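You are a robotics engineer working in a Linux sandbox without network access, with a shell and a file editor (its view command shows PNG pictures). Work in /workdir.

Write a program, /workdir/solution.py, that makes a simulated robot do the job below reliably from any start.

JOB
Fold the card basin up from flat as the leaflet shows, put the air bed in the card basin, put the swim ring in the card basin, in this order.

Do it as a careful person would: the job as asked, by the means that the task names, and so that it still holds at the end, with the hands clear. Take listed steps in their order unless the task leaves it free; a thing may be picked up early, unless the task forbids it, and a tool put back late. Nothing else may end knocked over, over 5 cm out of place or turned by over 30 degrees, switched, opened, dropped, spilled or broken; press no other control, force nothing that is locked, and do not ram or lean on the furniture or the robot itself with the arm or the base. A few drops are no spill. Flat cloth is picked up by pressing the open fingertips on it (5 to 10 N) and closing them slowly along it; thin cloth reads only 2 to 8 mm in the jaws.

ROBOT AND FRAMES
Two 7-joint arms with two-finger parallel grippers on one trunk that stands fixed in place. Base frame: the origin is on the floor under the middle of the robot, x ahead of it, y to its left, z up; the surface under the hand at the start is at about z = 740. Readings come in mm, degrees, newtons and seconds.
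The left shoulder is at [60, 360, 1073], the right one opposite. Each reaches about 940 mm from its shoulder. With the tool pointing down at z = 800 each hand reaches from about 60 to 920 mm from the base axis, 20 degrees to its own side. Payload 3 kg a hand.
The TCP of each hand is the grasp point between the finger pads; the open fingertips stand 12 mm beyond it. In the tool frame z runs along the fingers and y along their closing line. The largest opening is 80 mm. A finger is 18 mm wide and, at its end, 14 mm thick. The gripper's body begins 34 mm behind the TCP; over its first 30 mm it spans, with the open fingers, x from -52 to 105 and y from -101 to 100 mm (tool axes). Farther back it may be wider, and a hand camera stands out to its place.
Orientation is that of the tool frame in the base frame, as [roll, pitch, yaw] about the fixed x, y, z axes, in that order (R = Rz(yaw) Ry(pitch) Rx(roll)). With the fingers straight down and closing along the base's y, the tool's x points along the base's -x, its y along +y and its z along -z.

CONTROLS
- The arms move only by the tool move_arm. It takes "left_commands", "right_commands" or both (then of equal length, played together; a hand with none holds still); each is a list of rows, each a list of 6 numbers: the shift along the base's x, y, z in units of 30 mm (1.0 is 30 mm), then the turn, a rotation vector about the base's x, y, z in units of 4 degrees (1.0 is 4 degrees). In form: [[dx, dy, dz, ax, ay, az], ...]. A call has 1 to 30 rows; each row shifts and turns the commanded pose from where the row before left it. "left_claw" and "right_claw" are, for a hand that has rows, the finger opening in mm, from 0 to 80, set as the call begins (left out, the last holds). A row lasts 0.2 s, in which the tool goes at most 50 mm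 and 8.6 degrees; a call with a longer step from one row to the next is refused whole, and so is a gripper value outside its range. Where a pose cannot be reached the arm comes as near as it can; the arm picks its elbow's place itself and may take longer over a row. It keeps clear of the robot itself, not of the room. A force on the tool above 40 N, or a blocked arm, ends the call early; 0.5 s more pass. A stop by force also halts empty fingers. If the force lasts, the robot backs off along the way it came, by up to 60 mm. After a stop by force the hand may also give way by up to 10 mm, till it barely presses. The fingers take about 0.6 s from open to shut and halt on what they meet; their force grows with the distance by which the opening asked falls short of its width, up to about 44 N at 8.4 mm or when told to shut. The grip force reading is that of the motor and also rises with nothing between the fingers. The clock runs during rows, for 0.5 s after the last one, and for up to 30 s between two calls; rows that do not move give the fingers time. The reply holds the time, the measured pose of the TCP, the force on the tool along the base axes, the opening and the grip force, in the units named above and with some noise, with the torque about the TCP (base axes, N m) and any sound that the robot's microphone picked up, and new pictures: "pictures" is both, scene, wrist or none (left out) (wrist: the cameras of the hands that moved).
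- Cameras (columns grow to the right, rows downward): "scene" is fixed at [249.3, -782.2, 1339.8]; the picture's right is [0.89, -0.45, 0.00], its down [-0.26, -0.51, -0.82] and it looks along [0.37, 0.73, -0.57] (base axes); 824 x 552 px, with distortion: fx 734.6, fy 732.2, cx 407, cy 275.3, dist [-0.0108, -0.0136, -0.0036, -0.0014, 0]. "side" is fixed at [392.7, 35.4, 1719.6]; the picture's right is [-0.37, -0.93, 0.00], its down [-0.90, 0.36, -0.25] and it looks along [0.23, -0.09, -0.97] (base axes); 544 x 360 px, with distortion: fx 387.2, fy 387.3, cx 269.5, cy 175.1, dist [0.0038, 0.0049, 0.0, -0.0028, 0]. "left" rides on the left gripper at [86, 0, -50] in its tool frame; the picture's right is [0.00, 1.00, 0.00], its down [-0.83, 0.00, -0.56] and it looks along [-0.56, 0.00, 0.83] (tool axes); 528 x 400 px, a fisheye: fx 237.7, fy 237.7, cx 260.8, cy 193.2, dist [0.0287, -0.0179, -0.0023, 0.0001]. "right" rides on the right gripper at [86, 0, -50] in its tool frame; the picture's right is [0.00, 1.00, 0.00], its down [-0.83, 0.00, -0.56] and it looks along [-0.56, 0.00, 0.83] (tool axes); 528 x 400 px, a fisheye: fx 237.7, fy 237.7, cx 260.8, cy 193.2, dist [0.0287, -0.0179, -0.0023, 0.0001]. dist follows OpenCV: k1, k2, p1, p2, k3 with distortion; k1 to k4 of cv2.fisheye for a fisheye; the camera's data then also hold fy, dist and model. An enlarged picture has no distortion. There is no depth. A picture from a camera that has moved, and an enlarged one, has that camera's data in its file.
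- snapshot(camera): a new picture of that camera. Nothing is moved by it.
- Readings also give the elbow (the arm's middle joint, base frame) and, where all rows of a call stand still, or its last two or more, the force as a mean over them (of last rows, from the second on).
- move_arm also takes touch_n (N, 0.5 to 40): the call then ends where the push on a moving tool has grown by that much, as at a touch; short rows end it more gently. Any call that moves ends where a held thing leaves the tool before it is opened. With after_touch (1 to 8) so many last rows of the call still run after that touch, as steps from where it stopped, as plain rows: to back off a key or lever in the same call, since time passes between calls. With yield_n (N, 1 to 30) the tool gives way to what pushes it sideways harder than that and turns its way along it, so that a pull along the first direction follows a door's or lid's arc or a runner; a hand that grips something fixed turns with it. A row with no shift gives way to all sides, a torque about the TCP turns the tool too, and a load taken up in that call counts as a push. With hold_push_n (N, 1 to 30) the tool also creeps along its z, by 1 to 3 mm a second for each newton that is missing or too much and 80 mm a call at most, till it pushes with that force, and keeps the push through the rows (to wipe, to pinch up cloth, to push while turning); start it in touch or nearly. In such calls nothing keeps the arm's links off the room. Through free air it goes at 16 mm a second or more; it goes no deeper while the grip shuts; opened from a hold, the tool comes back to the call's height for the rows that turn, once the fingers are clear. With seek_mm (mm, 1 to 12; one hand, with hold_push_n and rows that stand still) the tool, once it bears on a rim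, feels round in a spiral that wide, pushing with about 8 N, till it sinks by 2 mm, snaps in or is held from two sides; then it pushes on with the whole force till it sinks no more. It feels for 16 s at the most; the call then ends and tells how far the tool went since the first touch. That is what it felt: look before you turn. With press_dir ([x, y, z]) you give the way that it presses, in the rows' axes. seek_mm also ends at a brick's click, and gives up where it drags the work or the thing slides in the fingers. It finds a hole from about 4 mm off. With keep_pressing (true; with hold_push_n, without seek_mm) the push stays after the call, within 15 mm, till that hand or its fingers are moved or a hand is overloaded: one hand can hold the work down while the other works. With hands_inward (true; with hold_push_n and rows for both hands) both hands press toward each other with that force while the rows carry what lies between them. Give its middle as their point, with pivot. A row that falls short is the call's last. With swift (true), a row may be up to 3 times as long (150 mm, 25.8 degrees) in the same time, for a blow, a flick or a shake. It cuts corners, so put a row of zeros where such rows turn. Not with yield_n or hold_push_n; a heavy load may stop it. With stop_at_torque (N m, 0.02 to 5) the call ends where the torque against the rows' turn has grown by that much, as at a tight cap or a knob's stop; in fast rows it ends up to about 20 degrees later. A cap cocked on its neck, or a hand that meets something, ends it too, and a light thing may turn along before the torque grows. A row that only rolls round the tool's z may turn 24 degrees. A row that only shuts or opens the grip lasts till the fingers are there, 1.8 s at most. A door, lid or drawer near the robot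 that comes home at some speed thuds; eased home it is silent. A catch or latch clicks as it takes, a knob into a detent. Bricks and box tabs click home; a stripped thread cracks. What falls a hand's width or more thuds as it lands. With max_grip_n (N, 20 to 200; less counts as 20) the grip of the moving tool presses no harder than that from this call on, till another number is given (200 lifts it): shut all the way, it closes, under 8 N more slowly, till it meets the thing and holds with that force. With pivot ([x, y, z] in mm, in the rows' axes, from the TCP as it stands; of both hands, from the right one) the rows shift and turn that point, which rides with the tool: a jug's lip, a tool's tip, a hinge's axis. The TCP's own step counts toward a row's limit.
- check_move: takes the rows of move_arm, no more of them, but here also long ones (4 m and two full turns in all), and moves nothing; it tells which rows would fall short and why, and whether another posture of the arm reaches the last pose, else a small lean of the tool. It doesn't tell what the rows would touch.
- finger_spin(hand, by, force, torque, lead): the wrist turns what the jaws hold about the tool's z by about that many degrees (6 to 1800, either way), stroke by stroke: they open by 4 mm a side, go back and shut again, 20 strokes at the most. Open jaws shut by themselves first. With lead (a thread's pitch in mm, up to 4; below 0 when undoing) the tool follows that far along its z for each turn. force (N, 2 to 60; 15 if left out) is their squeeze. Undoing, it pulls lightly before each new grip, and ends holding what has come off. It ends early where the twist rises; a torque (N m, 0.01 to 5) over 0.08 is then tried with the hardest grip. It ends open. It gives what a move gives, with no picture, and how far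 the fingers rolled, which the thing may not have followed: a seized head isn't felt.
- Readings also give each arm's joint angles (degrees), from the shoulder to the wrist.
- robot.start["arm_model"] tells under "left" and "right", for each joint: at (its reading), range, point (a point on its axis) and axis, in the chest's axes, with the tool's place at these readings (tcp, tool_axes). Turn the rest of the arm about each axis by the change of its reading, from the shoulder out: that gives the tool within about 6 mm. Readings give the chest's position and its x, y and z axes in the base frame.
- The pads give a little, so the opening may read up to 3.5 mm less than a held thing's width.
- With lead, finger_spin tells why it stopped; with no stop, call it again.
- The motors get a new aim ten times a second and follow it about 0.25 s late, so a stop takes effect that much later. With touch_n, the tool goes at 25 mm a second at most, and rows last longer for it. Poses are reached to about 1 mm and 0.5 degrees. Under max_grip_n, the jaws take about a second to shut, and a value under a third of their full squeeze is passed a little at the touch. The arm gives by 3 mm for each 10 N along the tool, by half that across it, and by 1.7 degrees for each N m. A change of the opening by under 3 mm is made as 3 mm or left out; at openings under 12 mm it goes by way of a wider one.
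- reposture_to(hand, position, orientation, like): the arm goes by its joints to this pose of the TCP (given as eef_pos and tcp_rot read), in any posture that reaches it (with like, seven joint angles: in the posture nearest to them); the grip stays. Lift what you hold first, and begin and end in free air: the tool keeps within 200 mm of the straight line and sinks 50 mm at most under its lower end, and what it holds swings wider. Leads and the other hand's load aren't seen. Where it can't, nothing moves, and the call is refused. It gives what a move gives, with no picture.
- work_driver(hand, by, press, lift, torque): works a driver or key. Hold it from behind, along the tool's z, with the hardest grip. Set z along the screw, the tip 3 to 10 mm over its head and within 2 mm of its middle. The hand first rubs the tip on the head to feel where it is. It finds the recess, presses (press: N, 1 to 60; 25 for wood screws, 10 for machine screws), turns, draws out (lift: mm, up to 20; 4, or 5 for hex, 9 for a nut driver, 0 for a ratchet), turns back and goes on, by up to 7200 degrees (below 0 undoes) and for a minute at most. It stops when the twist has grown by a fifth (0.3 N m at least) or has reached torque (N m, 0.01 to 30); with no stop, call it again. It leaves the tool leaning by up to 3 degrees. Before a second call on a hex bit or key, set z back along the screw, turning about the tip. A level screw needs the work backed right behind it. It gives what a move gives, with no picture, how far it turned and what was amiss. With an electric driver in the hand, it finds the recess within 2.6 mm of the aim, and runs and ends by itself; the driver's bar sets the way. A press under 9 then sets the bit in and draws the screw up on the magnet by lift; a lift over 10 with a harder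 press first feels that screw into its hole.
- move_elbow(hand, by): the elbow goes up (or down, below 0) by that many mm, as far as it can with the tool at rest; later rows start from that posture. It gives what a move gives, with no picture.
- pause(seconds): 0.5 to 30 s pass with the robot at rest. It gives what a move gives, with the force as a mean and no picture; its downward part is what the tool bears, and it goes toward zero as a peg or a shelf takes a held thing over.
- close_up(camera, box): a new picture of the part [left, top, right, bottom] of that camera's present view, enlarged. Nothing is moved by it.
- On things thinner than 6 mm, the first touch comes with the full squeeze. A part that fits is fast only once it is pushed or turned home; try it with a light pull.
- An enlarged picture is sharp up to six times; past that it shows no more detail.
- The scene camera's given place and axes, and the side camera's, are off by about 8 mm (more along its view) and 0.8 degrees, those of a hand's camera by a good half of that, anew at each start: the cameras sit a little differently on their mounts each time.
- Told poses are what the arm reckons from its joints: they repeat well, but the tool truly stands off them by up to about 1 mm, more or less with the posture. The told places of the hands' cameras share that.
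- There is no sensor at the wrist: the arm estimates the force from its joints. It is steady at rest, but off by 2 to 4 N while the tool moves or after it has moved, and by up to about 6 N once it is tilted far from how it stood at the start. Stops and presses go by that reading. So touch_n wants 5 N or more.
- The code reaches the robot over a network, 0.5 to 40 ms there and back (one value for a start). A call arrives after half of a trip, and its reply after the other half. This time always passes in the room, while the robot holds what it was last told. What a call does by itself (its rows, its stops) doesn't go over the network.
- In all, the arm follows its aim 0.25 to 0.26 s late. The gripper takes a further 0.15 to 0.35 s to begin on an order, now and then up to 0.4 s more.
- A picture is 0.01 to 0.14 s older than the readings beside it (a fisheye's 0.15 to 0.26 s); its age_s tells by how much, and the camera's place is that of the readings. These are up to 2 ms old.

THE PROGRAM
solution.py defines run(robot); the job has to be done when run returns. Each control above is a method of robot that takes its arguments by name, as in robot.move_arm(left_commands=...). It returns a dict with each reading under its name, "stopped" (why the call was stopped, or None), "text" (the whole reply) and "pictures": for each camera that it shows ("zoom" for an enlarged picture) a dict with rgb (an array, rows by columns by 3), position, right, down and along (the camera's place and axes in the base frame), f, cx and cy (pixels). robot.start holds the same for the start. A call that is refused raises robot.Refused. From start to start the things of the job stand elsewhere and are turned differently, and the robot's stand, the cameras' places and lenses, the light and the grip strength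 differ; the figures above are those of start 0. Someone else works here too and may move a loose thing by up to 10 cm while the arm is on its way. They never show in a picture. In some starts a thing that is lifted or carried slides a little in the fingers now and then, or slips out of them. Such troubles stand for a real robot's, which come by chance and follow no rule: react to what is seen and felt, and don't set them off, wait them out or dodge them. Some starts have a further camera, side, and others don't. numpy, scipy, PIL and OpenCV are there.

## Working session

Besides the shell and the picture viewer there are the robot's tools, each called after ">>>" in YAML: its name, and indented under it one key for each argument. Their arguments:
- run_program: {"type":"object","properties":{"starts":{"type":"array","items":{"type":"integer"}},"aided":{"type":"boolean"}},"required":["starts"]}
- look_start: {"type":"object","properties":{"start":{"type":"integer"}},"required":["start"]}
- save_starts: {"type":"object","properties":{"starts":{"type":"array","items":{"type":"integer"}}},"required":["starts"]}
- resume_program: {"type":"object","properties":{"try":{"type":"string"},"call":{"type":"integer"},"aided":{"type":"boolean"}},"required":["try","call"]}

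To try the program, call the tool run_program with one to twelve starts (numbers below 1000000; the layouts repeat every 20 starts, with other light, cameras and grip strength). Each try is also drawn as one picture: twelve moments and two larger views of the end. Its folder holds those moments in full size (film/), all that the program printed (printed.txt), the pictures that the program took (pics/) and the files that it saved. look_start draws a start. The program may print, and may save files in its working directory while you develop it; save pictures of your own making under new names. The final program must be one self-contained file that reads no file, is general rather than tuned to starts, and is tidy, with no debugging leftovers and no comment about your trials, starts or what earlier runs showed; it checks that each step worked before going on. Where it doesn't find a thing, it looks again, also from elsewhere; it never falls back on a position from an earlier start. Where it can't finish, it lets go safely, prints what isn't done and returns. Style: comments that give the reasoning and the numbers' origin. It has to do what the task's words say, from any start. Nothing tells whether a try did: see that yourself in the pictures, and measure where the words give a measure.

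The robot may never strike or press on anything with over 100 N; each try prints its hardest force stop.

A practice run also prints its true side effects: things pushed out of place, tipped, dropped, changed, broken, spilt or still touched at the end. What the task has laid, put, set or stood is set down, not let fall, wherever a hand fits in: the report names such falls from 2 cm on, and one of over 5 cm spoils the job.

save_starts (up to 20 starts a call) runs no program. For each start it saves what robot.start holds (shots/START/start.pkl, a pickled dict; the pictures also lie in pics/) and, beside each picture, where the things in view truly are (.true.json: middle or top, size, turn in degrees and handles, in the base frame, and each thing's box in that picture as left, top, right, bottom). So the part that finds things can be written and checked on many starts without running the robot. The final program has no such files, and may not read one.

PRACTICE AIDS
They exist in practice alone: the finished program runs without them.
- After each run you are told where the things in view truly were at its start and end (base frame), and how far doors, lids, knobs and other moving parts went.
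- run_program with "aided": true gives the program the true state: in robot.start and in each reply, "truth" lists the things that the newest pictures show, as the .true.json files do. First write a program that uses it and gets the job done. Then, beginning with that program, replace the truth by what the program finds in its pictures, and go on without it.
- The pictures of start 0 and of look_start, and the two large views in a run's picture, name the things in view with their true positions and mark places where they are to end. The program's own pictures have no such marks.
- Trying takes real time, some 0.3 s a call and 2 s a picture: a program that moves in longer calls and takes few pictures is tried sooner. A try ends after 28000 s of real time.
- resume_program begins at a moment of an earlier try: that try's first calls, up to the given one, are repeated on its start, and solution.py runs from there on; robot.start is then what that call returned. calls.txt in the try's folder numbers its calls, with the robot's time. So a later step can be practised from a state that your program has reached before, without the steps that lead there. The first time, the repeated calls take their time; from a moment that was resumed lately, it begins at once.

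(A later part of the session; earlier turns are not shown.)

```bash
cd /workdir; wc -l src/*; cat mk; cat src/1_base.py src/2_vision.py
```

```text
  159 src/1_base.py
  256 src/2_vision.py
  103 src/3_arms.py
  102 src/4_geom.py
  621 src/5_job.py
 1241 total
#!/bin/bash
# builds dev/main.py from src; with "final" also copies it to solution.py, with "dev" makes the logging wrapper
cd /workdir; cat src/[1-9]_*.py > dev/main.py; python3 -c "import sys; sys.path.insert(0,'dev'); import main" || exit 1
[ "$1" = final ] && cp dev/main.py solution.py
[ "$1" = dev ] && printf "import sys; sys.path.insert(0,'/workdir/dev')\nfrom wrap import run\n" > solution.py
exit 0
"""Fold a roll-end card basin with two hands, then put the air bed and the swim ring in it.

Units are mm, degrees and newtons. The card's own frame has u across the floor (away
from the robot), v along it (to the robot's left) and its height above the table.
A `side` is -1 for the near long wall and +1 for the far one, an `end` -1 for the
right and +1 for the left.
"""
import re
from dataclasses import dataclass

import cv2
import numpy as np
from scipy.optimize import least_squares
from scipy.spatial.transform import Rotation

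X, Y, Z = np.eye(3)
HANDS = ('left', 'right')
END = {'left': 1, 'right': -1}
OTHER = {'left': 'right', 'right': 'left'}

TABLE = 740.0       # height of the table top, from the robot's description
TIP = 12.0          # the fingertips stand this far beyond the TCP
FINGER = 14.0       # a finger's thickness along the closing line
PALM = 34.0         # the gripper's body begins this far behind the TCP

# The blank, measured in pictures. It is 2 mm thick and creased in its middle plane.
HALF_U, HALF_V = 68.5, 101.0        # from the floor's middle to its creases
WALL = 46.5                         # a long wall, from crease to edge
EAR_V = 98.0                        # the ears' creases
OUTER, TOP, INNER = 47.0, 5.0, 45.6  # an end flap: outer wall, wall top, inner wall
TAB = 1.7                           # the two tabs on the inner wall's edge


class Snag(Exception):
    """A move or a check has failed; the step may be tried again."""


def turned(axis, degrees):
    return Rotation.from_rotvec(np.asarray(axis, float) * degrees, degrees=True).as_matrix()


def down(yaw):
    """Fingers straight down. At yaw 0 they close along y, with the camera toward the robot."""
    return turned(Z, yaw) @ np.diag([-1.0, 1.0, -1.0])


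def across(hand, yaw=0.0):
    """Fingers down and closing across a card of this yaw, the camera on the hand's outer side."""
    return down(yaw - 90 * END[hand])


def ray(degrees, first=np.array([1.0, 0.0]), second=np.array([0.0, 1.0])):
    """The unit vector that many degrees from `first` toward `second`."""
    return np.cos(np.radians(degrees)) * first + np.sin(np.radians(degrees)) * second


def wrapped(degrees, period=360):
    return (degrees + period / 2) % period - period / 2


# ---------------------------------------------------------------- the card

class Outline:
    """A panel's polygon in its own plane, with points every 5 mm along its edges."""

    def __init__(self, corners):
        corners = np.array(corners, float)
        rim, marks, tangents = [], [], []
        for a, b in zip(corners, np.roll(corners, -1, axis=0)):
            length = np.linalg.norm(b - a)
            rim += list(np.linspace(a, b, int(length / 20) + 1, endpoint=False))
            count = int(length / 5)
            marks += list(np.linspace(a, b, count + 1, endpoint=False)[1:])
            tangents += [(b - a) / length] * count
        self.rim, self.marks, self.tangents = np.array(rim), np.array(marks), np.array(tangents)


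def strip(root, tip, length):
    return Outline([(-root, 0), (root, 0), (tip, length), (-tip, length)])


FLOOR_PANEL = Outline([(u * HALF_U, v * HALF_V) for u, v in ((-1, -1), (1, -1), (1, 1), (-1, 1))])
WALL_PANEL = strip(98.7, 98.7, WALL)
EAR_PANEL = Outline([(1.5, 0), (44.5, 0), (42, 42), (29.5, 65.4), (1.5, 65.4)])
TABBED_HALF = [(66, 0), (63.5, INNER), (47, INNER), (47, INNER + TAB), (25, INNER + TAB), (25, INNER)]
INNER_PANEL = Outline(TABBED_HALF + [(-u, out) for u, out in reversed(TABBED_HALF)])
FLAP_PANELS = ((strip(69.3, 69.3, OUTER), OUTER), (strip(69.3, 66, TOP), TOP), (INNER_PANEL, INNER))

PLACE = ['x', 'y', 'yaw']
WALLS = [('wall', side) for side in (-1, 1)]
EARS = [('ear', side, end) for side in (-1, 1) for end in (-1, 1)]
FLAPS = {end: [('flap', end, crease) for crease in range(3)] for end in (-1, 1)}
CREASES = WALLS + EARS + FLAPS[-1] + FLAPS[1]


class Card(dict):
    """The floor's place (x, y, yaw) and the angle of every crease, 0 when flat."""

    @classmethod
    def flat(cls, x, y, yaw):
        return cls(dict.fromkeys(CREASES, 0.0), x=x, y=y, yaw=yaw)

    def changed(self, values):
        return Card({**self, **values})

    def half_turned(self):
        """The same card with its sides and ends named the other way round."""
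        card = self.changed({'yaw': wrapped(self['yaw'] + 180)})
        for _, side in WALLS:
            card['wall', side] = self['wall', -side]
        for _, side, end in EARS:
            card['ear', side, end] = self['ear', -side, -end]
        for _, end, crease in FLAPS[-1] + FLAPS[1]:
            card['flap', end, crease] = self['flap', -end, crease]
        return card

    @property
    def u(self):
        return ray(self['yaw'], X, Y)

    @property
    def v(self):
        return ray(self['yaw'] + 90, X, Y)

    def point(self, u=0.0, v=0.0, height=0.0):
        return np.array([self['x'], self['y'], TABLE + height]) + u * self.u + v * self.v

    def local(self, point):
        offset = np.asarray(point)[:2] - (self['x'], self['y'])
        return offset @ self.u[:2], offset @ self.v[:2]

    def panels(self):
        """Each panel as its outline, its origin and its two axes."""
        middle, u, v = self.point(height=1), self.u, self.v
        yield FLOOR_PANEL, middle, np.array([u, v])
        for side in (-1, 1):
            root, angle = middle + side * HALF_U * u, self['wall', side]
            up, inward = ray(angle, side * u, Z), ray(angle + 90, side * u, Z)
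            yield WALL_PANEL, root, np.array([v, up])
            for end in (-1, 1):
                out = ray(self['ear', side, end], end * v, inward)
                yield EAR_PANEL, root + end * EAR_V * v, np.array([up, out])
        for end in (-1, 1):
            root, angle = middle + end * HALF_V * v, 0.0
            for crease, (outline, length) in zip(FLAPS[end], FLAP_PANELS):
                angle += self[crease]
                out = ray(angle, end * v, Z)
                yield outline, root, np.array([u, out])
                root = root + length * out

    def rims(self):
        return [origin + outline.rim @ axes for outline, origin, axes in self.panels()]

    def marks(self, ahead=0.0):
        """The points along all edges, moved that far along their edges."""
        return np.vstack([origin + (outline.marks + ahead * outline.tangents) @ axes
                          for outline, origin, axes in self.panels()])


# ---------------------------------------------------------------- seeing

def sampled(image, pixels):
    pixels = pixels.astype(np.float32)
    return cv2.remap(image, pixels[..., 0], pixels[..., 1], cv2.INTER_LINEAR)


def opened(mask, size):
    return cv2.morphologyEx(mask.astype(np.uint8), cv2.MORPH_OPEN, np.ones((size, size), np.uint8))


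def blobs(mask):
    """The (row, column) indices of each connected part of a mask, the largest first."""
    count, labels = cv2.connectedComponents(mask.astype(np.uint8))
    sizes = np.bincount(labels.ravel(), minlength=count)[1:]
    return [np.argwhere(labels == label + 1) for label in np.argsort(-sizes)[:6]]


class View:
    """A picture of a hand's camera, sorted into colours by ratios that shadows don't change."""

    def __init__(self, hand, picture, mounts):
        self.hand, self.lens, self.mounts = hand, picture, mounts
        self.place = np.array(picture['position'], float)
        self.axes = np.array([picture[name] for name in ('right', 'down', 'along')], float).T
        rgb = cv2.GaussianBlur(picture['rgb'].astype(np.float32), (0, 0), 0.8)
        r, g, b = np.moveaxis(rgb + 1, -1, 0)
        lit = rgb.max(axis=-1) > 25
        table = lit & (r > 1.35 * b) & (r > g) & (r < 1.6 * g) & (g < 2.2 * b)
        if table.sum() > 2000:
            # Each camera has its own cast: balance it to the wood's hue in neutral light.
            r, b = r * 1.23 / np.median((r / g)[table]), b * np.median((g / b)[table]) / 1.44
        rows, columns = np.indices(lit.shape)
        gripper = (rows > 335) | (rows > 250) & (np.abs(columns - picture['cx']) > 62)    # when open
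        self.warmth = r - b     # linear in the colour, so half-way is the middle of a blurred edge
        self.colours = {name: (mask & lit).astype(np.float32) for name, mask in {
            'card': (g > 1.22 * r) & (b > 1.15 * r),
            'wood': (r > 1.35 * b) & (r > g) & (r < 1.6 * g) & (g > 1.1 * b) & (g < 2.2 * b),
            'bare': (g < 1.03 * r) & (b < 1.03 * r) & (r < 1.6 * g) & (g < 2.2 * b) & (r > 35) & ~gripper,
            'yellow': (g > 2.6 * b) & (r > g) & (r < 1.55 * g),
            'orange': (r > 3.2 * b) & (r >= 1.55 * g),
            'pink': (r > 1.4 * g) & (b > 1.1 * g),
            'white': (r < 1.3 * b) & (g < 1.15 * r) & (g > 70),
        }.items()}

    def project(self, points, mount=None):
        """Pixels of base points. `mount` is how the camera truly sits: a shift and a turn."""
        mount = self.mounts[self.hand] if mount is None else mount
        local = ((points - self.place) @ self.axes - mount[:3]) @ turned(mount[3:], 1)
        radius = np.hypot(local[..., 0], local[..., 1]) + 1e-9
        angle = np.arctan2(radius, local[..., 2])
        held = np.minimum(angle, 1.2)   # the lens's polynomial holds only within its picture
        scale = angle * np.polyval([*self.lens['dist'][3::-1], 1], held ** 2) / radius
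        return np.stack([self.lens['cx'] + self.lens['f'] * scale * local[..., 0],
                         self.lens['cy'] + self.lens['fy'] * scale * local[..., 1]], axis=-1)

    def shows(self, colour, points):
        return sampled(self.colours[colour], self.project(points)) > 0.5

    def silhouette(self, card):
        rims = card.rims()
        pixels = np.round(16 * self.project(np.vstack(rims))).astype(np.int32)
        mask = np.zeros(self.warmth.shape, np.uint8)
        for polygon in np.split(pixels, np.cumsum([len(rim) for rim in rims])[:-1]):
            cv2.fillPoly(mask, [polygon], 1, shift=4)
        return mask

    def agreement(self, card):
        """Pixels of card colour inside the model's silhouette, less those of bare table or floor."""
        inside = self.silhouette(card) > 0
        return float(self.colours['card'][inside].sum() - self.colours['bare'][inside].sum())

    def border(self, card):
        """Which marks lie on the silhouette, with their pixels and outward normals."""
        pixels = self.project(card.marks())
        along = self.project(card.marks(ahead=1)) - pixels
        normals = along[:, ::-1] * (1, -1) / (np.linalg.norm(along, axis=1, keepdims=True) + 1e-9)
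        beside = pixels[:, None] + np.array([-2.5, 2.5])[:, None] * normals[:, None]
        covered = sampled(self.silhouette(card), beside) > 0
        chosen = np.flatnonzero(covered[:, 0] != covered[:, 1])
        return chosen, pixels[chosen], (normals * np.where(covered[:, :1], 1, -1))[chosen]

    def edges(self, card, reach):
        """For the silhouette's marks, the nearest place within `reach` pixels where the card ends."""
        chosen, pixels, normals = self.border(card)
        if not len(chosen):
            return chosen, pixels, normals
        steps = np.arange(-reach - 3, reach + 3.1, 0.5)
        lines = pixels[:, None] + steps[:, None] * normals[:, None]
        warmth = sampled(self.warmth, lines)
        # Judge each place by the colours 3 pixels (6 steps) to either side, clear of the blur.
        inner, outer = warmth[:, :-13], warmth[:, 13:]
        before, after = warmth[:, 6:-7] - (inner + outer) / 2, warmth[:, 7:-6] - (inner + outer) / 2
        good = ((sampled(self.colours['card'], lines)[:, :-13] > 0.5)
                & (sampled(self.colours['bare'], lines)[:, 13:] > 0.5) & (before <= 0) & (after > 0))
        offsets = np.where(good, steps[6:-7] + 0.5 * before / np.minimum(before - after, -1e-6), np.inf)
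        offset = offsets[np.arange(len(chosen)), np.abs(offsets).argmin(axis=1)]
        found = np.isfinite(offset)
        return chosen[found], pixels[found] + offset[found, None] * normals[found], normals[found]

    def misfit(self, card):
        """How many of the silhouette's marks the picture bears out, and how many it contradicts."""
        _, pixels, normals = self.border(card)
        if not len(pixels):
            return 0, 0
        beside = pixels[:, None] + np.array([-3.0, 3.0])[:, None] * normals[:, None]
        cyan, wood = (sampled(self.colours[name], beside) > 0.5 for name in ('card', 'wood'))
        return int((cyan[:, 0] & wood[:, 1]).sum()), int((wood[:, 0] | cyan[:, 1]).sum())

    def astray(self, card):
        """Table inside the silhouette and card just outside it, as a share of its area."""
        inside = self.silhouette(card)
        core, near, far = (grow(inside, np.ones((size, size), np.uint8)) > 0
                           for grow, size in ((cv2.erode, 9), (cv2.dilate, 9), (cv2.dilate, 41)))
        return (self.colours['wood'][core].sum() + self.colours['card'][far & ~near].sum()) / max(inside.sum(), 1)


def rough_fit(views, guess, free):
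    """Walk the free values, in shrinking steps, to where the silhouette covers the most card."""
    def score(card):
        # A small price on straying keeps an angle that no view shows at its expected value.
        return (sum(view.agreement(card) for view in views)
                - sum(2 * abs(card[key] - guess[key]) for key in free if key not in PLACE))

    card, best = guess, score(guess)
    for step in (48, 24, 12, 6, 3):
        improved = True
        while improved:
            improved = False
            for key in free:
                for change in (step, -step):
                    trial = card.changed({key: card[key] + change / (3 if key == 'yaw' else 1)})
                    if key in PLACE or 0 <= trial[key] <= 150:
                        value = score(trial)
                        if value > best:
                            card, best, improved = trial, value, True
    return card


def fine_fit(views, card, free, mounts=None):
    """Lay the silhouette on the edges in the pictures. Given `mounts`, fit and update them too."""
    def unpack(values):
        fitted = dict(zip(HANDS, values[len(free):].reshape(-1, 6)))
        return card.changed(dict(zip(free, values))), fitted

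    def residuals(values, matches):
        trial, fitted = unpack(values)
        marks = trial.marks()
        gaps = [((view.project(marks[chosen], fitted.get(view.hand)) - pixels) * normals).sum(axis=1)
                for view, (chosen, pixels, normals) in zip(views, matches)]
        return np.concatenate(gaps + [(values - expected) / spread])

    values = np.array([card[key] for key in free], float)
    spread = [100.0 if key in PLACE else 10.0 for key in free]
    if mounts:
        values = np.concatenate([values, np.zeros(12)])
        spread += 2 * ([5.0] * 3 + [0.5] * 3)   # the stated errors of a hand's camera
    expected, spread = values.copy(), np.array(spread)
    for reach, softness in ((14, 4.0), (7, 1.5), (4, 0.6), (3, 0.5)):
        matches = [view.edges(unpack(values)[0], reach) for view in views]
        values = least_squares(residuals, values, args=(matches,), loss='cauchy', f_scale=softness,
                               max_nfev=12).x
        if mounts:
            mounts.update(unpack(values)[1])
    return unpack(values)[0]


def fits(views, card):
    """Whether the pictures bear out this card along at least 400 mm of edge, and little else."""
    agreeing, contradicting = np.sum([view.misfit(card) for view in views], axis=0)
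    return agreeing >= 80 and contradicting <= 0.12 * agreeing


def table_grid(height, pitch):
    """Points over the part of the table that the arms reach."""
    xs, ys = np.meshgrid(np.arange(150.0, 900, pitch), np.arange(-620.0, 620, pitch), indexing='ij')
    return np.stack([xs, ys, np.full(xs.shape, TABLE + height)], axis=-1)


def find_blank(views):
    """The flat blank, from the largest patch of its colour; the leaflet's drawings are far smaller."""
    grid = table_grid(1, 4)
    patches = blobs(opened(np.any([view.shows('card', grid) for view in views], axis=0), 3))
    if not patches or len(patches[0]) * 4 ** 2 < 15000:     # a fifth of the blank's area
        return None
    x, y, _ = grid[tuple(patches[0].T)].mean(axis=0)
    trials = [rough_fit(views, Card.flat(x, y, yaw), PLACE) for yaw in (-60, 0, 60)]
    card = max(trials, key=lambda trial: sum(view.agreement(trial) for view in views))
    return card.changed({'yaw': wrapped(card['yaw'], 180)})


def find_edge(views):
    """The x of the table's front edge, which runs along y: where the wood ends for good."""
    grid = table_grid(0, 2)
    found = []
    for view in views:
        near = grid[:, np.abs(grid[0, :, 1] - view.place[1]) < 220]
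        wood = opened(view.shows('wood', near), 5) > 0
        seen = sampled(np.ones_like(view.warmth), view.project(near)) > 0.5
        cyan = view.shows('card', near)
        for column in np.flatnonzero(wood.any(axis=0)):
            first = wood[:, column].argmax()
            before = slice(max(first - 10, 0), first)
            if first and seen[before, column].all() and not cyan[before, column].any():
                found.append(near[first, column, 0] - 1)
    found = np.array(found)
    if len(found) < 40:
        return None
    # The arms hide parts of the edge, so take the value on which most columns agree.
    mode = found[np.argmax([(np.abs(found - x) <= 3).sum() for x in found])]
    agreeing = found[np.abs(found - mode) <= 4]
    return float(agreeing.mean()) if len(agreeing) >= 40 else None


@dataclass
class Toy:
    name: str
    width: float                # between the jaws
    length: float
    spot: float                 # its v in the basin, which leaves room for the fingers
    place: np.ndarray = None    # where it was last seen, on the table's plane
    yaw: float = 0.0            # of its length

    def patches(self, view, grid):
        """Patches of the grid, at half the toy's height, that have its colours."""
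        if self.name == 'swim ring':
            yellow = view.shows('yellow', grid)
            painted = cv2.morphologyEx((yellow | view.shows('orange', grid)).astype(np.uint8),
                                       cv2.MORPH_CLOSE, np.ones((3, 3), np.uint8))
            yield from (patch for patch in blobs(painted) if yellow[tuple(patch.T)].mean() > 0.3)
            return
        pink, white = view.shows('pink', grid), view.shows('white', grid)
        for tubes in blobs(opened(pink, 3)):
            if len(tubes) * 2 ** 2 > 0.35 * self.width * self.length:
                # The white pillow covers one end of the pink tubes.
                near = np.linalg.norm(grid - grid[tuple(tubes.T)].mean(axis=0), axis=-1) < 62
                yield blobs(opened((pink | white) & near, 3))[0]

    def find(self, views):
        """Take the toy's place from the steepest view that shows it whole. False if none does."""
        grid, sightings = table_grid(10, 2), []
        for view in views:
            for patch in self.patches(view, grid):
                points = grid[tuple(patch.T)][:, :2].astype(np.float32)
                middle, sides, angle = cv2.minAreaRect(points)
                slant = np.linalg.norm(view.place[:2] - middle) / (view.place[2] - TABLE)
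                # Seen aslant, the toy's 18 mm of height add to its outline on both sides alike.
                excess = np.sort(sides) - (self.width, self.length)
                if slant < 2 and np.all((-9 < excess) & (excess < 8 + 18 * slant)):
                    sightings.append((slant, middle, angle + 90 * (sides[1] > sides[0])))
        if sightings:
            _, middle, self.yaw = min(sightings)
            self.place = np.array([*middle, TABLE])
        return bool(sightings)
```

```bash
cd /workdir; cat src/3_arms.py src/4_geom.py
```

```text
# ---------------------------------------------------------------- moving

def lean_and_yaw(hand, rotation):
    """A tool's orientation as a lean from straight down and a yaw within the wrist's range."""
    axis = np.cross(-Z, rotation[:, 2])
    sine = np.linalg.norm(axis)
    lean = axis / max(sine, 1e-9) * np.degrees(np.arctan2(sine, -rotation[2, 2]))
    back = turned(lean, -1) @ -rotation[:, 0]
    middle = -50 * END[hand]    # of the last joint's travel
    return lean, middle + wrapped(np.degrees(np.arctan2(back[1], back[0])) - middle)


class Arms:
    """Moves the hands through absolute poses, and counts the clicks that are heard."""

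    def __init__(self, robot):
        self.robot, self.reading, self.clicks = robot, robot.start, 0
        self.aim = {hand: self.measured(hand) for hand in HANDS}

    def measured(self, hand):
        rotation = Rotation.from_euler('xyz', self.reading[hand + '_tcp_rot'], degrees=True)
        return np.array(self.reading[hand + '_eef_pos'], float), rotation.as_matrix()

    def width(self, hand):
        return self.reading[hand + '_gripper_width']

    def call(self, control, **arguments):
        try:
            self.reading = getattr(self.robot, control)(**arguments)
        except self.robot.Refused as refusal:
            raise Snag(f'{control} was refused: {refusal}') from refusal
        self.clicks += sum(line.count('click') for line in self.reading['text'].split('\n')
                           if line.startswith('heard'))

    def track(self, hand, way, step, turn):
        """One pose a row. `way` lists (position, rotation) or (position, rotation, rows)."""
        poses = [self.aim[hand]]
        for position, rotation, *rows in way:
            start = poses[-1][0]
            (lean0, yaw0), (lean1, yaw1) = (lean_and_yaw(hand, r) for r in (poses[-1][1], rotation))
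            needed = max(np.linalg.norm(position - start) / step,
                         np.hypot(np.linalg.norm(lean1 - lean0), yaw1 - yaw0) / turn)
            count = rows[0] if rows else max(1, int(np.ceil(needed)))
            for share in np.arange(1, count + 1) / count:
                poses.append((start + share * (position - start),
                              turned(lean0 + share * (lean1 - lean0), 1) @ down(yaw0 + share * (yaw1 - yaw0))))
        return poses[1:]

    def rows(self, hand, poses):
        return [[*map(float, (p1 - p0) / 30), *map(float, Rotation.from_matrix(r1 @ r0.T).as_rotvec(degrees=True) / 4)]
                for (p0, r0), (p1, r1) in zip([self.aim[hand]] + poses, poses)]

    def move(self, ways, jaws=None, step=20, turn=6, carrying=False, **options):
        """Play the hands' ways together; `jaws` are the openings set as they begin.

        The robot also stops when a springy flap leaves the fingers. That only counts
        when `carrying`; otherwise the rest of the way is played from there.
        """
        tracks = {hand: self.track(hand, ways.get(hand, []), step, turn) or [self.aim[hand]] for hand in HANDS}
        length = max(map(len, tracks.values()))
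        tracks = {hand: poses + poses[-1:] * (length - len(poses)) for hand, poses in tracks.items()}
        claws = {hand + '_claw': float(opening) for hand, opening in (jaws or {}).items()}
        done = 0
        while done < length:
            parts = {hand: poses[done:done + 30] for hand, poses in tracks.items()}
            self.call('move_arm', **{hand + '_commands': self.rows(hand, parts[hand]) for hand in HANDS},
                      **claws, **options)
            stopped, text, claws = self.reading['stopped'], self.reading['text'], {}
            if not stopped and 'out of reach' not in text:
                self.aim = {hand: poses[-1] for hand, poses in parts.items()}
                done += 30
                continue
            self.aim = {hand: self.measured(hand) for hand in HANDS}
            left_tool = re.search(r'row (\d+).*held thing left', text)
            if left_tool and not carrying:
                done += max(1, int(left_tool.group(1)))
            elif stopped and not left_tool and 'touch_n' in options:
                return
            else:
                raise Snag(stopped or 'a pose is out of reach')

    def grip(self, hand, opening, rows=1, **options):
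        """Set the jaws with the hands at rest. A row that shuts them lasts till they are there."""
        self.move({hand: [(*self.aim[hand], rows)]}, {hand: opening}, **options)

    def drawn_back(self, hand, distance):
        position, rotation = self.aim[hand]
        return position - distance * rotation[:, 2], rotation

    def raised(self, hand, height):
        position, rotation = self.aim[hand]
        return np.array([*position[:2], max(position[2], height)]), rotation

    def take_posture(self, hand, joints):
        """Keep the tool where it is and bring the arm into the posture nearest to these joints."""
        position, rotation = self.aim[hand]
        try:
            self.call('reposture_to', hand=hand, position=position.tolist(), like=list(joints),
                      orientation=Rotation.from_matrix(rotation).as_euler('xyz', degrees=True).tolist())
        except Snag:
            pass    # nothing has moved, and the rows will tell if this posture won't do


# ---------------------------------------------------------------- where the fingers go

class LongWall:
    """Poses at one long wall, by its angle from flat, for a hand that closes across it at v."""

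    def __init__(self, card, side, v, hand, lift=0.0):
        self.crease = card.point(side * HALF_U, v, 1 + lift)
        self.out, self.upright = side * card.u, across(hand, card['yaw'])

    def along(self, angle):
        return ray(angle, self.out, Z)

    def face(self, angle):
        """The normal of the wall's inner face."""
        return self.along(angle + 90)

    def outside(self, angle, radius=WALL):
        """A point on the wall's outer face; by default its edge."""
        return self.crease + radius * self.along(angle) - self.face(angle)

    def tool(self, angle):
        return turned(np.cross(self.out, Z), angle - 90) @ self.upright

    def grip(self, angle, radius=34.0):
        """The fingers in the wall's plane, the TCP that far from the crease."""
        return self.crease + radius * self.along(angle), self.tool(angle)

    def pad(self, point, angle, opening, depth, gap=0.0):
        """The outer finger's pad `gap` short of a point, its tip `depth` past it, leaning like a wall."""
        return point + (opening / 2 - gap) * self.face(angle) - (depth - TIP) * self.along(angle), self.tool(angle)


def ear_pose(card, side, end, wall_angle, ear_angle, opening):
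    """The pose at which a finger's back pushes an ear that stands at this angle.

    The fingers lie parallel to the ear's crease and touch it 38 mm out, short of its
    slanted corner. They start 40 degrees round, so that only the finger's edge touches
    and the hand stays off the wall, and end flat against the ear.
    """
    up, inward = ray(wall_angle, side * card.u, Z), ray(wall_angle + 90, side * card.u, Z)

    def way(angle):
        return ray(angle, end * card.v, inward)

    heading = 40 + ear_angle * 50 / 90
    closing, sideways, reach = way(heading), way(heading - 90), opening / 2 + FINGER
    tips = (card.point(side * HALF_U, end * EAR_V, 1) + 38 * way(ear_angle) + 1.5 * way(ear_angle - 90)
            - reach * closing + 9 * sideways)    # 9: half a finger's width
    lowest = tips[2] - reach * abs(closing[2]) - 9 * abs(sideways[2])
    position = tips + up * ((TABLE + 5 - lowest) / up[2] + TIP)     # 5 mm clear of the table
    return position, np.stack([sideways, np.cross(-up, sideways), -up], axis=1)


class EndFlap:
    """Poses at one end flap for a hand that closes along v.

    Points are (out, height): outward from the floor's end crease, and above the table.
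    """

    def __init__(self, card, end, opening):
        self.card, self.end, self.opening = card, end, opening

    def pose(self, point, lean, offset):
        """The fingertips at `point`, leaning outward; `offset` picks the spot on the closing line."""
        out, height = np.asarray(point, float) + TIP * ray(90 - lean) - offset * ray(-lean)
        return (self.card.point(0, self.end * (HALF_V + out), height),
                turned(self.card.u, -self.end * lean) @ down(self.card['yaw']))

    def outer_pad(self, point, lean, rows=3):
        return (*self.pose(point, lean, self.opening / 2), rows)

    def inner_pad(self, point, lean, rows=3):
        return (*self.pose(point, lean, -self.opening / 2), rows)

    def inner_back(self, point, lean, rows=3):
        """The corner of the inner finger's back, which is bevelled by 2 mm."""
        return (*self.pose(point, lean, -self.opening / 2 - FINGER + 2), rows)

    @staticmethod
    def tip(tilt, outer, inner):
        """The flap's free edge, by the floor's tilt about its other end and the walls' angles to it."""
        return ((-2 * HALF_V, 0) + 2 * HALF_V * ray(tilt) + ray(tilt + 90) + OUTER * ray(tilt + outer)
                + TOP * ray(tilt + (outer + inner) / 2) + INNER * ray(tilt + inner))

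    @staticmethod
    def over(angle, radius, outer=90):
        """A point on the inner wall's back, by its angle and that of the outer wall to the table."""
        return (0, 1) + OUTER * ray(outer) + radius * ray(angle) + ray(angle - 90)


def gap_to(card, point, half_u, half_v):
    """How far a point lies outside a rectangle round the card's middle."""
    u, v = card.local(point)
    return np.hypot(max(abs(u) - half_u, 0), max(abs(v) - half_v, 0))


def between(first, last, count):
    """Cards on the straight way from one place to another, without the first."""
    return [first.changed({key: first[key] + share * (last[key] - first[key]) for key in PLACE})
            for share in np.arange(1, count + 1) / count]
```

```bash
cd /workdir; sed -n 1,330p src/5_job.py
```

```text
# ---------------------------------------------------------------- the job

# Joint angles (alike for both arms) from the arm's model, with the elbow swung out by
# 35, 50 and 70 degrees. They keep the wrist off its stops when the tool leans.
ELBOW_HIGH = (-73, 35, 88, 144, -51, 47, -36)
ELBOW_OUT = (-73, 50, 89, 143, -63, 59, -28)
ELBOW_WIDE = (-73, 69, 92, 141, -76, 75, 67)
ELBOW_UP = (0, 0, 0, 130, 0, 55, 0)

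CLEAR = TABLE + 130     # a TCP this high passes over a flap that stands straight up
LIFTED, UPRIGHT = 40, 76    # least angles of a wall that can be gripped, and that is folded


class Unfinished(Exception):
    """A step has failed for good."""


class Job:
    def __init__(self, robot):
        self.robot, self.arms = robot, Arms(robot)
        self.mounts = {hand: np.zeros(6) for hand in HANDS}
        self.card = self.expected = self.edge = None
        self.posture, self.held = ELBOW_HIGH, None
        self.creased, self.locked = [], set()   # creases that may stand at any angle; ends that are shut
        self.bed, self.ring = Toy('air bed', 40, 82, spot=-35), Toy('swim ring', 54, 54, spot=40)

    # ------------------------------------------------------------ looking

    def views(self, hands=HANDS):
        """New pictures, after a rest that outlasts a picture's age."""
        self.arms.call('pause', seconds=0.5)
        return [View(hand, self.robot.snapshot(camera=hand)['pictures'][hand], self.mounts) for hand in hands]

    def stand_by(self, height=160):
        """Both hands open above the card's ends, where each camera looks in at it."""
        x, y = np.clip(self.card['x'] - 20, 450, 600), self.card['y']
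        self.arms.move({hand: [self.arms.raised(hand, CLEAR)] for hand in HANDS}, step=30)
        self.arms.move({hand: [(np.array([x, y + 200 * END[hand], TABLE + height]), across(hand))]
                        for hand in HANDS}, dict.fromkeys(HANDS, 80), step=35, turn=8)
        for hand in HANDS:
            self.arms.take_posture(hand, self.posture)

    def views_from_front(self, x, y, height):
        """Both cameras looking away from the robot, from either side of y."""
        self.arms.move({hand: [self.arms.raised(hand, CLEAR),
                               (np.array([x, y + 140 * END[hand], TABLE + height]), down(0))]
                        for hand in HANDS}, dict.fromkeys(HANDS, 80), step=35, turn=8)
        return self.views()

    def survey(self):
        """Find the blank, the table's edge and the toys, and how the cameras truly sit.

        The blank's known outline, seen from two headings of each hand, fixes both its
        own place and each camera's shift and turn on its mount.
        """
        first = [View(hand, self.robot.start['pictures'][hand], self.mounts) for hand in HANDS]
        self.card = find_blank(first)
        for height in (190, 250, 310):
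            x, y = (self.card['x'] - 70, self.card['y']) if self.card else (480, 0)
            views = self.views_from_front(np.clip(x, 450, 560), y, height)
            self.card = find_blank(views)
            if self.card:
                self.stand_by()
                views += self.views()
                self.card = fine_fit(views, self.card, PLACE, self.mounts)
                self.edge = find_edge(views)
                if self.edge and all(fits([view], self.card) for view in views):
                    for toy in (self.bed, self.ring):
                        toy.find(views) or toy.find(first)
                    return
        raise Unfinished("the blank or the table's edge was not found")

    def look(self, *guesses):
        """Measure the card anew, starting from these guesses at its shape, the likeliest first."""
        def best(cards):
            # A later guess has to win by 60 pixels, more than noise in the colours makes.
            return max(enumerate(cards), key=lambda item: sum(view.agreement(item[1]) for view in views)
                       - 60 * bool(item[0]))[1]

        def fitted(card):
            return fine_fit(views, rough_fit(views, card, free), free)

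        for height in (160, 240, 320):
            # At first only the creases that were worked on are free, which keeps the fit firm.
            free = PLACE + [key for key in (self.creased if height == 160 else CREASES) if not self.is_locked(key)]
            self.stand_by(height)
            views = self.views()
            card = fitted(best([rough_fit(views, rough_fit(views, guess, PLACE), free) for guess in guesses]))
            if not fits(views, card):
                # It has been moved or has slipped: try every heading.
                card = fitted(best([rough_fit(views, guess.changed({'yaw': guess['yaw'] + turn}), PLACE)
                                    for guess in guesses for turn in range(0, 360, 30)]))
            if self.creased and abs(wrapped(card['yaw'], 180)) > 30:
                # A wall that faces the cameras has the same outline at two angles.
                views += self.views_from_front(np.clip(card['x'] - 70, 450, 560), card['y'], height + 30)
                card = fitted(card)
            if fits(views, card):
                self.card = card.changed({'yaw': wrapped(card['yaw'])})
                for toy in (self.bed, self.ring):
                    toy.find(views)
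                return
        raise Unfinished('the card is not seen in any shape that it should have')

    def is_locked(self, crease):
        if crease in WALLS:
            return len(self.locked) == 2
        return crease[2 if crease in EARS else 1] in self.locked

    def expect(self, angles):
        """Note the angles that a step should leave these creases at."""
        self.expected = self.expected.changed(angles)
        self.creased += [crease for crease in angles if crease not in self.creased]

    def check_unmoved(self, hand):
        """A last look before a hand goes down, since others work at this table too."""
        if self.views([hand])[0].astray(self.card) > 0.06:     # a shift of about 8 mm
            raise Snag('the card has been moved')

    # ------------------------------------------------------------ doing a step and checking it

    def achieve(self, what, done, act, tries=5):
        """Act and look until the pictures show that it is done."""
        for _ in range(tries):
            if done():
                return
            self.expected = self.card
            try:
                act()
                self.look(self.expected, self.card)
            except Snag as snag:
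                print(f'{what}: {snag}')
                self.let_go_of_all()
                self.look(self.card, self.expected)
        if not done():
            raise Unfinished(f'could not {what}')

    def let_go(self, *hands):
        """Open just enough to leave a wall, and draw out along the fingers."""
        self.arms.move({hand: [(*self.arms.aim[hand], 3), self.arms.drawn_back(hand, 45)] for hand in hands},
                       {hand: max(30, self.arms.width(hand)) for hand in hands})

    def let_go_of_all(self):
        for hand in HANDS:
            try:
                if self.held == hand:
                    self.set_down(hand, self.arms.aim[hand][0][:2], self.arms.aim[hand][1], TABLE, 80)
                elif self.arms.aim[hand][0][2] < CLEAR:
                    self.let_go(hand)
            except Snag:
                continue

    # ------------------------------------------------------------ toys

    def hover_over(self, toy):
        """Bring a hand over the toy, and follow it until it is seen right under the fingers."""
        for _ in range(6):
            if toy.place is None:
                self.search_for(toy)
            hand = 'left' if toy.place[1] > self.card['y'] else 'right'
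            place, rotation = toy.place, self.grasp_heading(toy, hand)
            self.arms.move({hand: [self.arms.raised(hand, CLEAR), (place + (CLEAR - TABLE) * Z, rotation)],
                            OTHER[hand]: self.out_of_the_way(OTHER[hand], place)},
                           {hand: 80}, step=35, turn=8)
            if not toy.find(self.views([hand])):
                toy.place = None
            elif np.linalg.norm(toy.place - place) < 12:
                return hand
        raise Snag(f'the {toy.name} does not stay in sight')

    def out_of_the_way(self, hand, place):
        """A way for the idle hand that leaves 330 mm for the other one: two hands' reach and more."""
        position, rotation = self.arms.raised(hand, CLEAR)
        position[1] = END[hand] * max(END[hand] * position[1], END[hand] * place[1] + 330)
        return [(position, rotation)]

    def search_for(self, toy):
        for x, y in ((480, 0), (480, -250), (480, 250), (420, -120), (420, 120)):
            if toy.find(self.views_from_front(x, y, 250)):
                return
        raise Unfinished(f'the {toy.name} was not found')

    def grasp_heading(self, toy, hand):
        """The bed is taken across its width, the ring along the basin's wall if it lies near one."""
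        yaw = toy.yaw
        if toy is self.ring:
            u, v = self.card.local(toy.place)
            by_end = abs(v) - HALF_V > abs(u) - HALF_U
            yaw = self.card['yaw'] + 90 * by_end if gap_to(self.card, toy.place, HALF_U, HALF_V) < 80 else 0
        middle = -50 * END[hand]
        return down(middle + wrapped(yaw - middle, 180))

    def pick_up(self, toy, lift):
        hand = self.hover_over(toy)
        rotation = self.grasp_heading(toy, hand)
        # Tips 5 mm over the table: below the toy's middle, yet the palm will clear the basin's walls.
        grasp = toy.place + (5 + TIP) * Z
        self.arms.move({hand: [(grasp + 60 * Z, rotation), (grasp + 20 * Z, rotation)]},
                       {hand: min(80, toy.width + 26)})
        self.arms.move({hand: [(grasp, rotation, 4)]}, touch_n=8)
        if self.arms.reading['stopped']:
            raise Snag(f'a finger came down on something beside the {toy.name}')
        self.arms.grip(hand, 0, max_grip_n=20)      # the gentlest grip there is
        if not 0.3 * toy.width < self.arms.width(hand) < toy.width + 8:
            self.arms.grip(hand, 80, 3)
            raise Snag(f'the {toy.name} is not in the jaws')
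        self.held = hand
        self.carry(hand, [(grasp + lift * Z, rotation)])
        return hand

    def carry(self, hand, way):
        width = self.arms.width(hand)
        try:
            self.arms.move({hand: way}, carrying=True, step=15, turn=5)
        finally:
            if self.arms.width(hand) < width - 10 or 'held thing left' in self.arms.reading['text']:
                self.held = None
        if not self.held:
            raise Snag('the toy has slipped out of the fingers')

    def set_down(self, hand, spot, rotation, floor, opening):
        """Lower the toy till it stands; by touch, since it may have slid in the fingers."""
        self.arms.move({hand: [(np.array([*spot, floor + 4.5 + TIP]), rotation)]}, step=5, touch_n=6)
        self.held = None
        self.arms.grip(hand, opening, 4)
        self.arms.move({hand: [self.arms.raised(hand, CLEAR)]})

    def make_room(self, cards):
        """Set aside a toy that lies where the card, in these places, or the fingers round it will be."""
        def in_the_way(point, toy, places, margin):
            # The blank reaches 115 by 200 mm from its middle; a finger at an ear 140 across.
            return any(gap_to(card, point, 140, 200) < toy.length / 2 + margin for card in places)

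        for toy in (self.bed, self.ring):
            for _ in range(4):
                if toy.place is None or not in_the_way(toy.place, toy, cards, 5):
                    break
                # The strip along the table's front, straight out on the toy's own side, is free.
                spot = np.array([max(self.edge + 130, 450), self.card['y'], TABLE])
                outward = np.sign(toy.place[1] - self.card['y'])
                while in_the_way(spot, toy, cards + self.half_circle() + [self.at_work()], 30):
                    spot += 10 * outward * Y
                try:
                    hand = self.pick_up(toy, lift=15)
                    position, rotation = self.arms.aim[hand]
                    self.carry(hand, [(np.array([*spot[:2], position[2]]), rotation)])
                    self.set_down(hand, spot[:2], rotation, TABLE, 80)
                except Snag as snag:
                    print(f'set the {toy.name} aside: {snag}')
                    self.let_go_of_all()
                if not toy.find(self.views()):
                    self.search_for(toy)
                self.look(self.card)

    def in_basin(self, toy):
        """Whether the toy was last seen on the floor, by a toy's half width from the walls."""
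        return toy.place is not None and gap_to(self.card, toy.place, HALF_U - 18, HALF_V - 22) == 0

    def put_in(self, toy):
        hand = self.pick_up(toy, lift=75)   # clears the 49 mm walls even if the toy droops
        # The bed lies across the basin and is held along it; the ring is held across it.
        rotation = down(self.card['yaw']) if toy is self.bed else across(hand, self.card['yaw'])
        spot = self.card.point(0, toy.spot, self.arms.aim[hand][0][2] - TABLE)
        self.arms.move({OTHER[hand]: self.out_of_the_way(OTHER[hand], spot)}, step=35)
        self.carry(hand, [(spot, rotation), (spot - 50 * Z, rotation)])
        self.set_down(hand, spot[:2], rotation, TABLE + 2, toy.width + 14)
        toy.find(self.views([hand]))

    # ------------------------------------------------------------ placing the card

    def at_edge(self):
        """Where the near wall overhangs the table by 28 mm, or by less if the arm would be cramped."""
        return self.card.changed({'x': max(370.0, self.edge + 18 + HALF_U), 'y': 50.0, 'yaw': 0.0})

    def at_work(self):
        """Where the floor is well on the table, and not too near the robot for the elbows."""
        return self.card.changed({'x': max(410.0, self.edge + 20 + HALF_U), 'y': 20.0, 'yaw': 0.0})

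    def half_circle(self):
        return [self.at_edge().changed({'yaw': yaw}) for yaw in range(0, 180, 10)]

    def lies(self, goal, x, y, yaw):
        return all(abs(self.card[key] - goal[key]) <= limit for key, limit in zip(PLACE, (x, y, yaw)))

    def press(self, tips):
        """Set fingertips on the card and press with about 15 N (the arm gives 3 mm for 10 N).

        The last millimetres go at under 4 mm/s: a faster touch on the hard table is a blow.
        """
        def at(hand, height):
            return tips[hand][0] + (TIP + 0.5 + height) * Z, tips[hand][1]

        self.arms.move({hand: [at(hand, 90)] for hand in tips}, step=25, turn=8)
        self.check_unmoved('left')
        self.arms.move({hand: [at(hand, 5)] for hand in tips}, step=25)
        self.arms.move({hand: [(*at(hand, 0), 3), (*at(hand, -4.75), 7)] for hand in tips})

    def drag(self):
        """Press both hands on the card and draw it toward the edge, turning it by 35 degrees at most.

        The hands stand on a line that stays near y, which suits both arms and keeps
        them off the leaflet behind the blank.
        """
        self.make_room(between(self.card, self.at_edge(), 8) + self.half_circle())
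        card, goal = self.card, self.at_edge()
        if abs(card['yaw']) > 35:
            goal = between(card, goal, 2)[0]
        line = (card['yaw'] - goal['yaw']) / 2 - card['yaw']

        def tips(place, height):
            heading = place['yaw'] + line
            return {hand: (place.point(height=height) + 112 * END[hand] * ray(heading + 90, X, Y),
                           across(hand, heading)) for hand in HANDS}

        self.arms.move({hand: [pose] for hand, pose in tips(card, 140).items()}, dict.fromkeys(HANDS, 50),
                       step=30, turn=8)
        self.press(tips(card, 2))
        self.expected = goal
        # 3 mm a row, 15 mm/s: at twice that the card chatters under the fingers.
        rows = 2 + int(max(np.linalg.norm(tips(goal, 0)[hand][0] - tips(card, 0)[hand][0]) for hand in HANDS) / 3)
        height = self.arms.aim['left'][0][2] - TABLE
        self.arms.move({hand: [(*tips(place, height)[hand], 1) for place in between(card, goal, rows)]
                        for hand in HANDS})

    def take_wall(self, hand, side, angle, v, radius=34.0, heading=None):
        """Grip a raised long wall at v and bring it to this angle."""
        wall, now = LongWall(self.card, side, v, heading or hand), min(self.card['wall', side], 90)
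        position, rotation = wall.grip(now, 75)
        self.arms.move({hand: [(np.array([*position[:2], CLEAR]), rotation)]}, {hand: 30}, step=25, turn=8)
        self.check_unmoved(hand)
        self.arms.move({hand: [(position, rotation), wall.grip(now, radius)]}, step=25)
```

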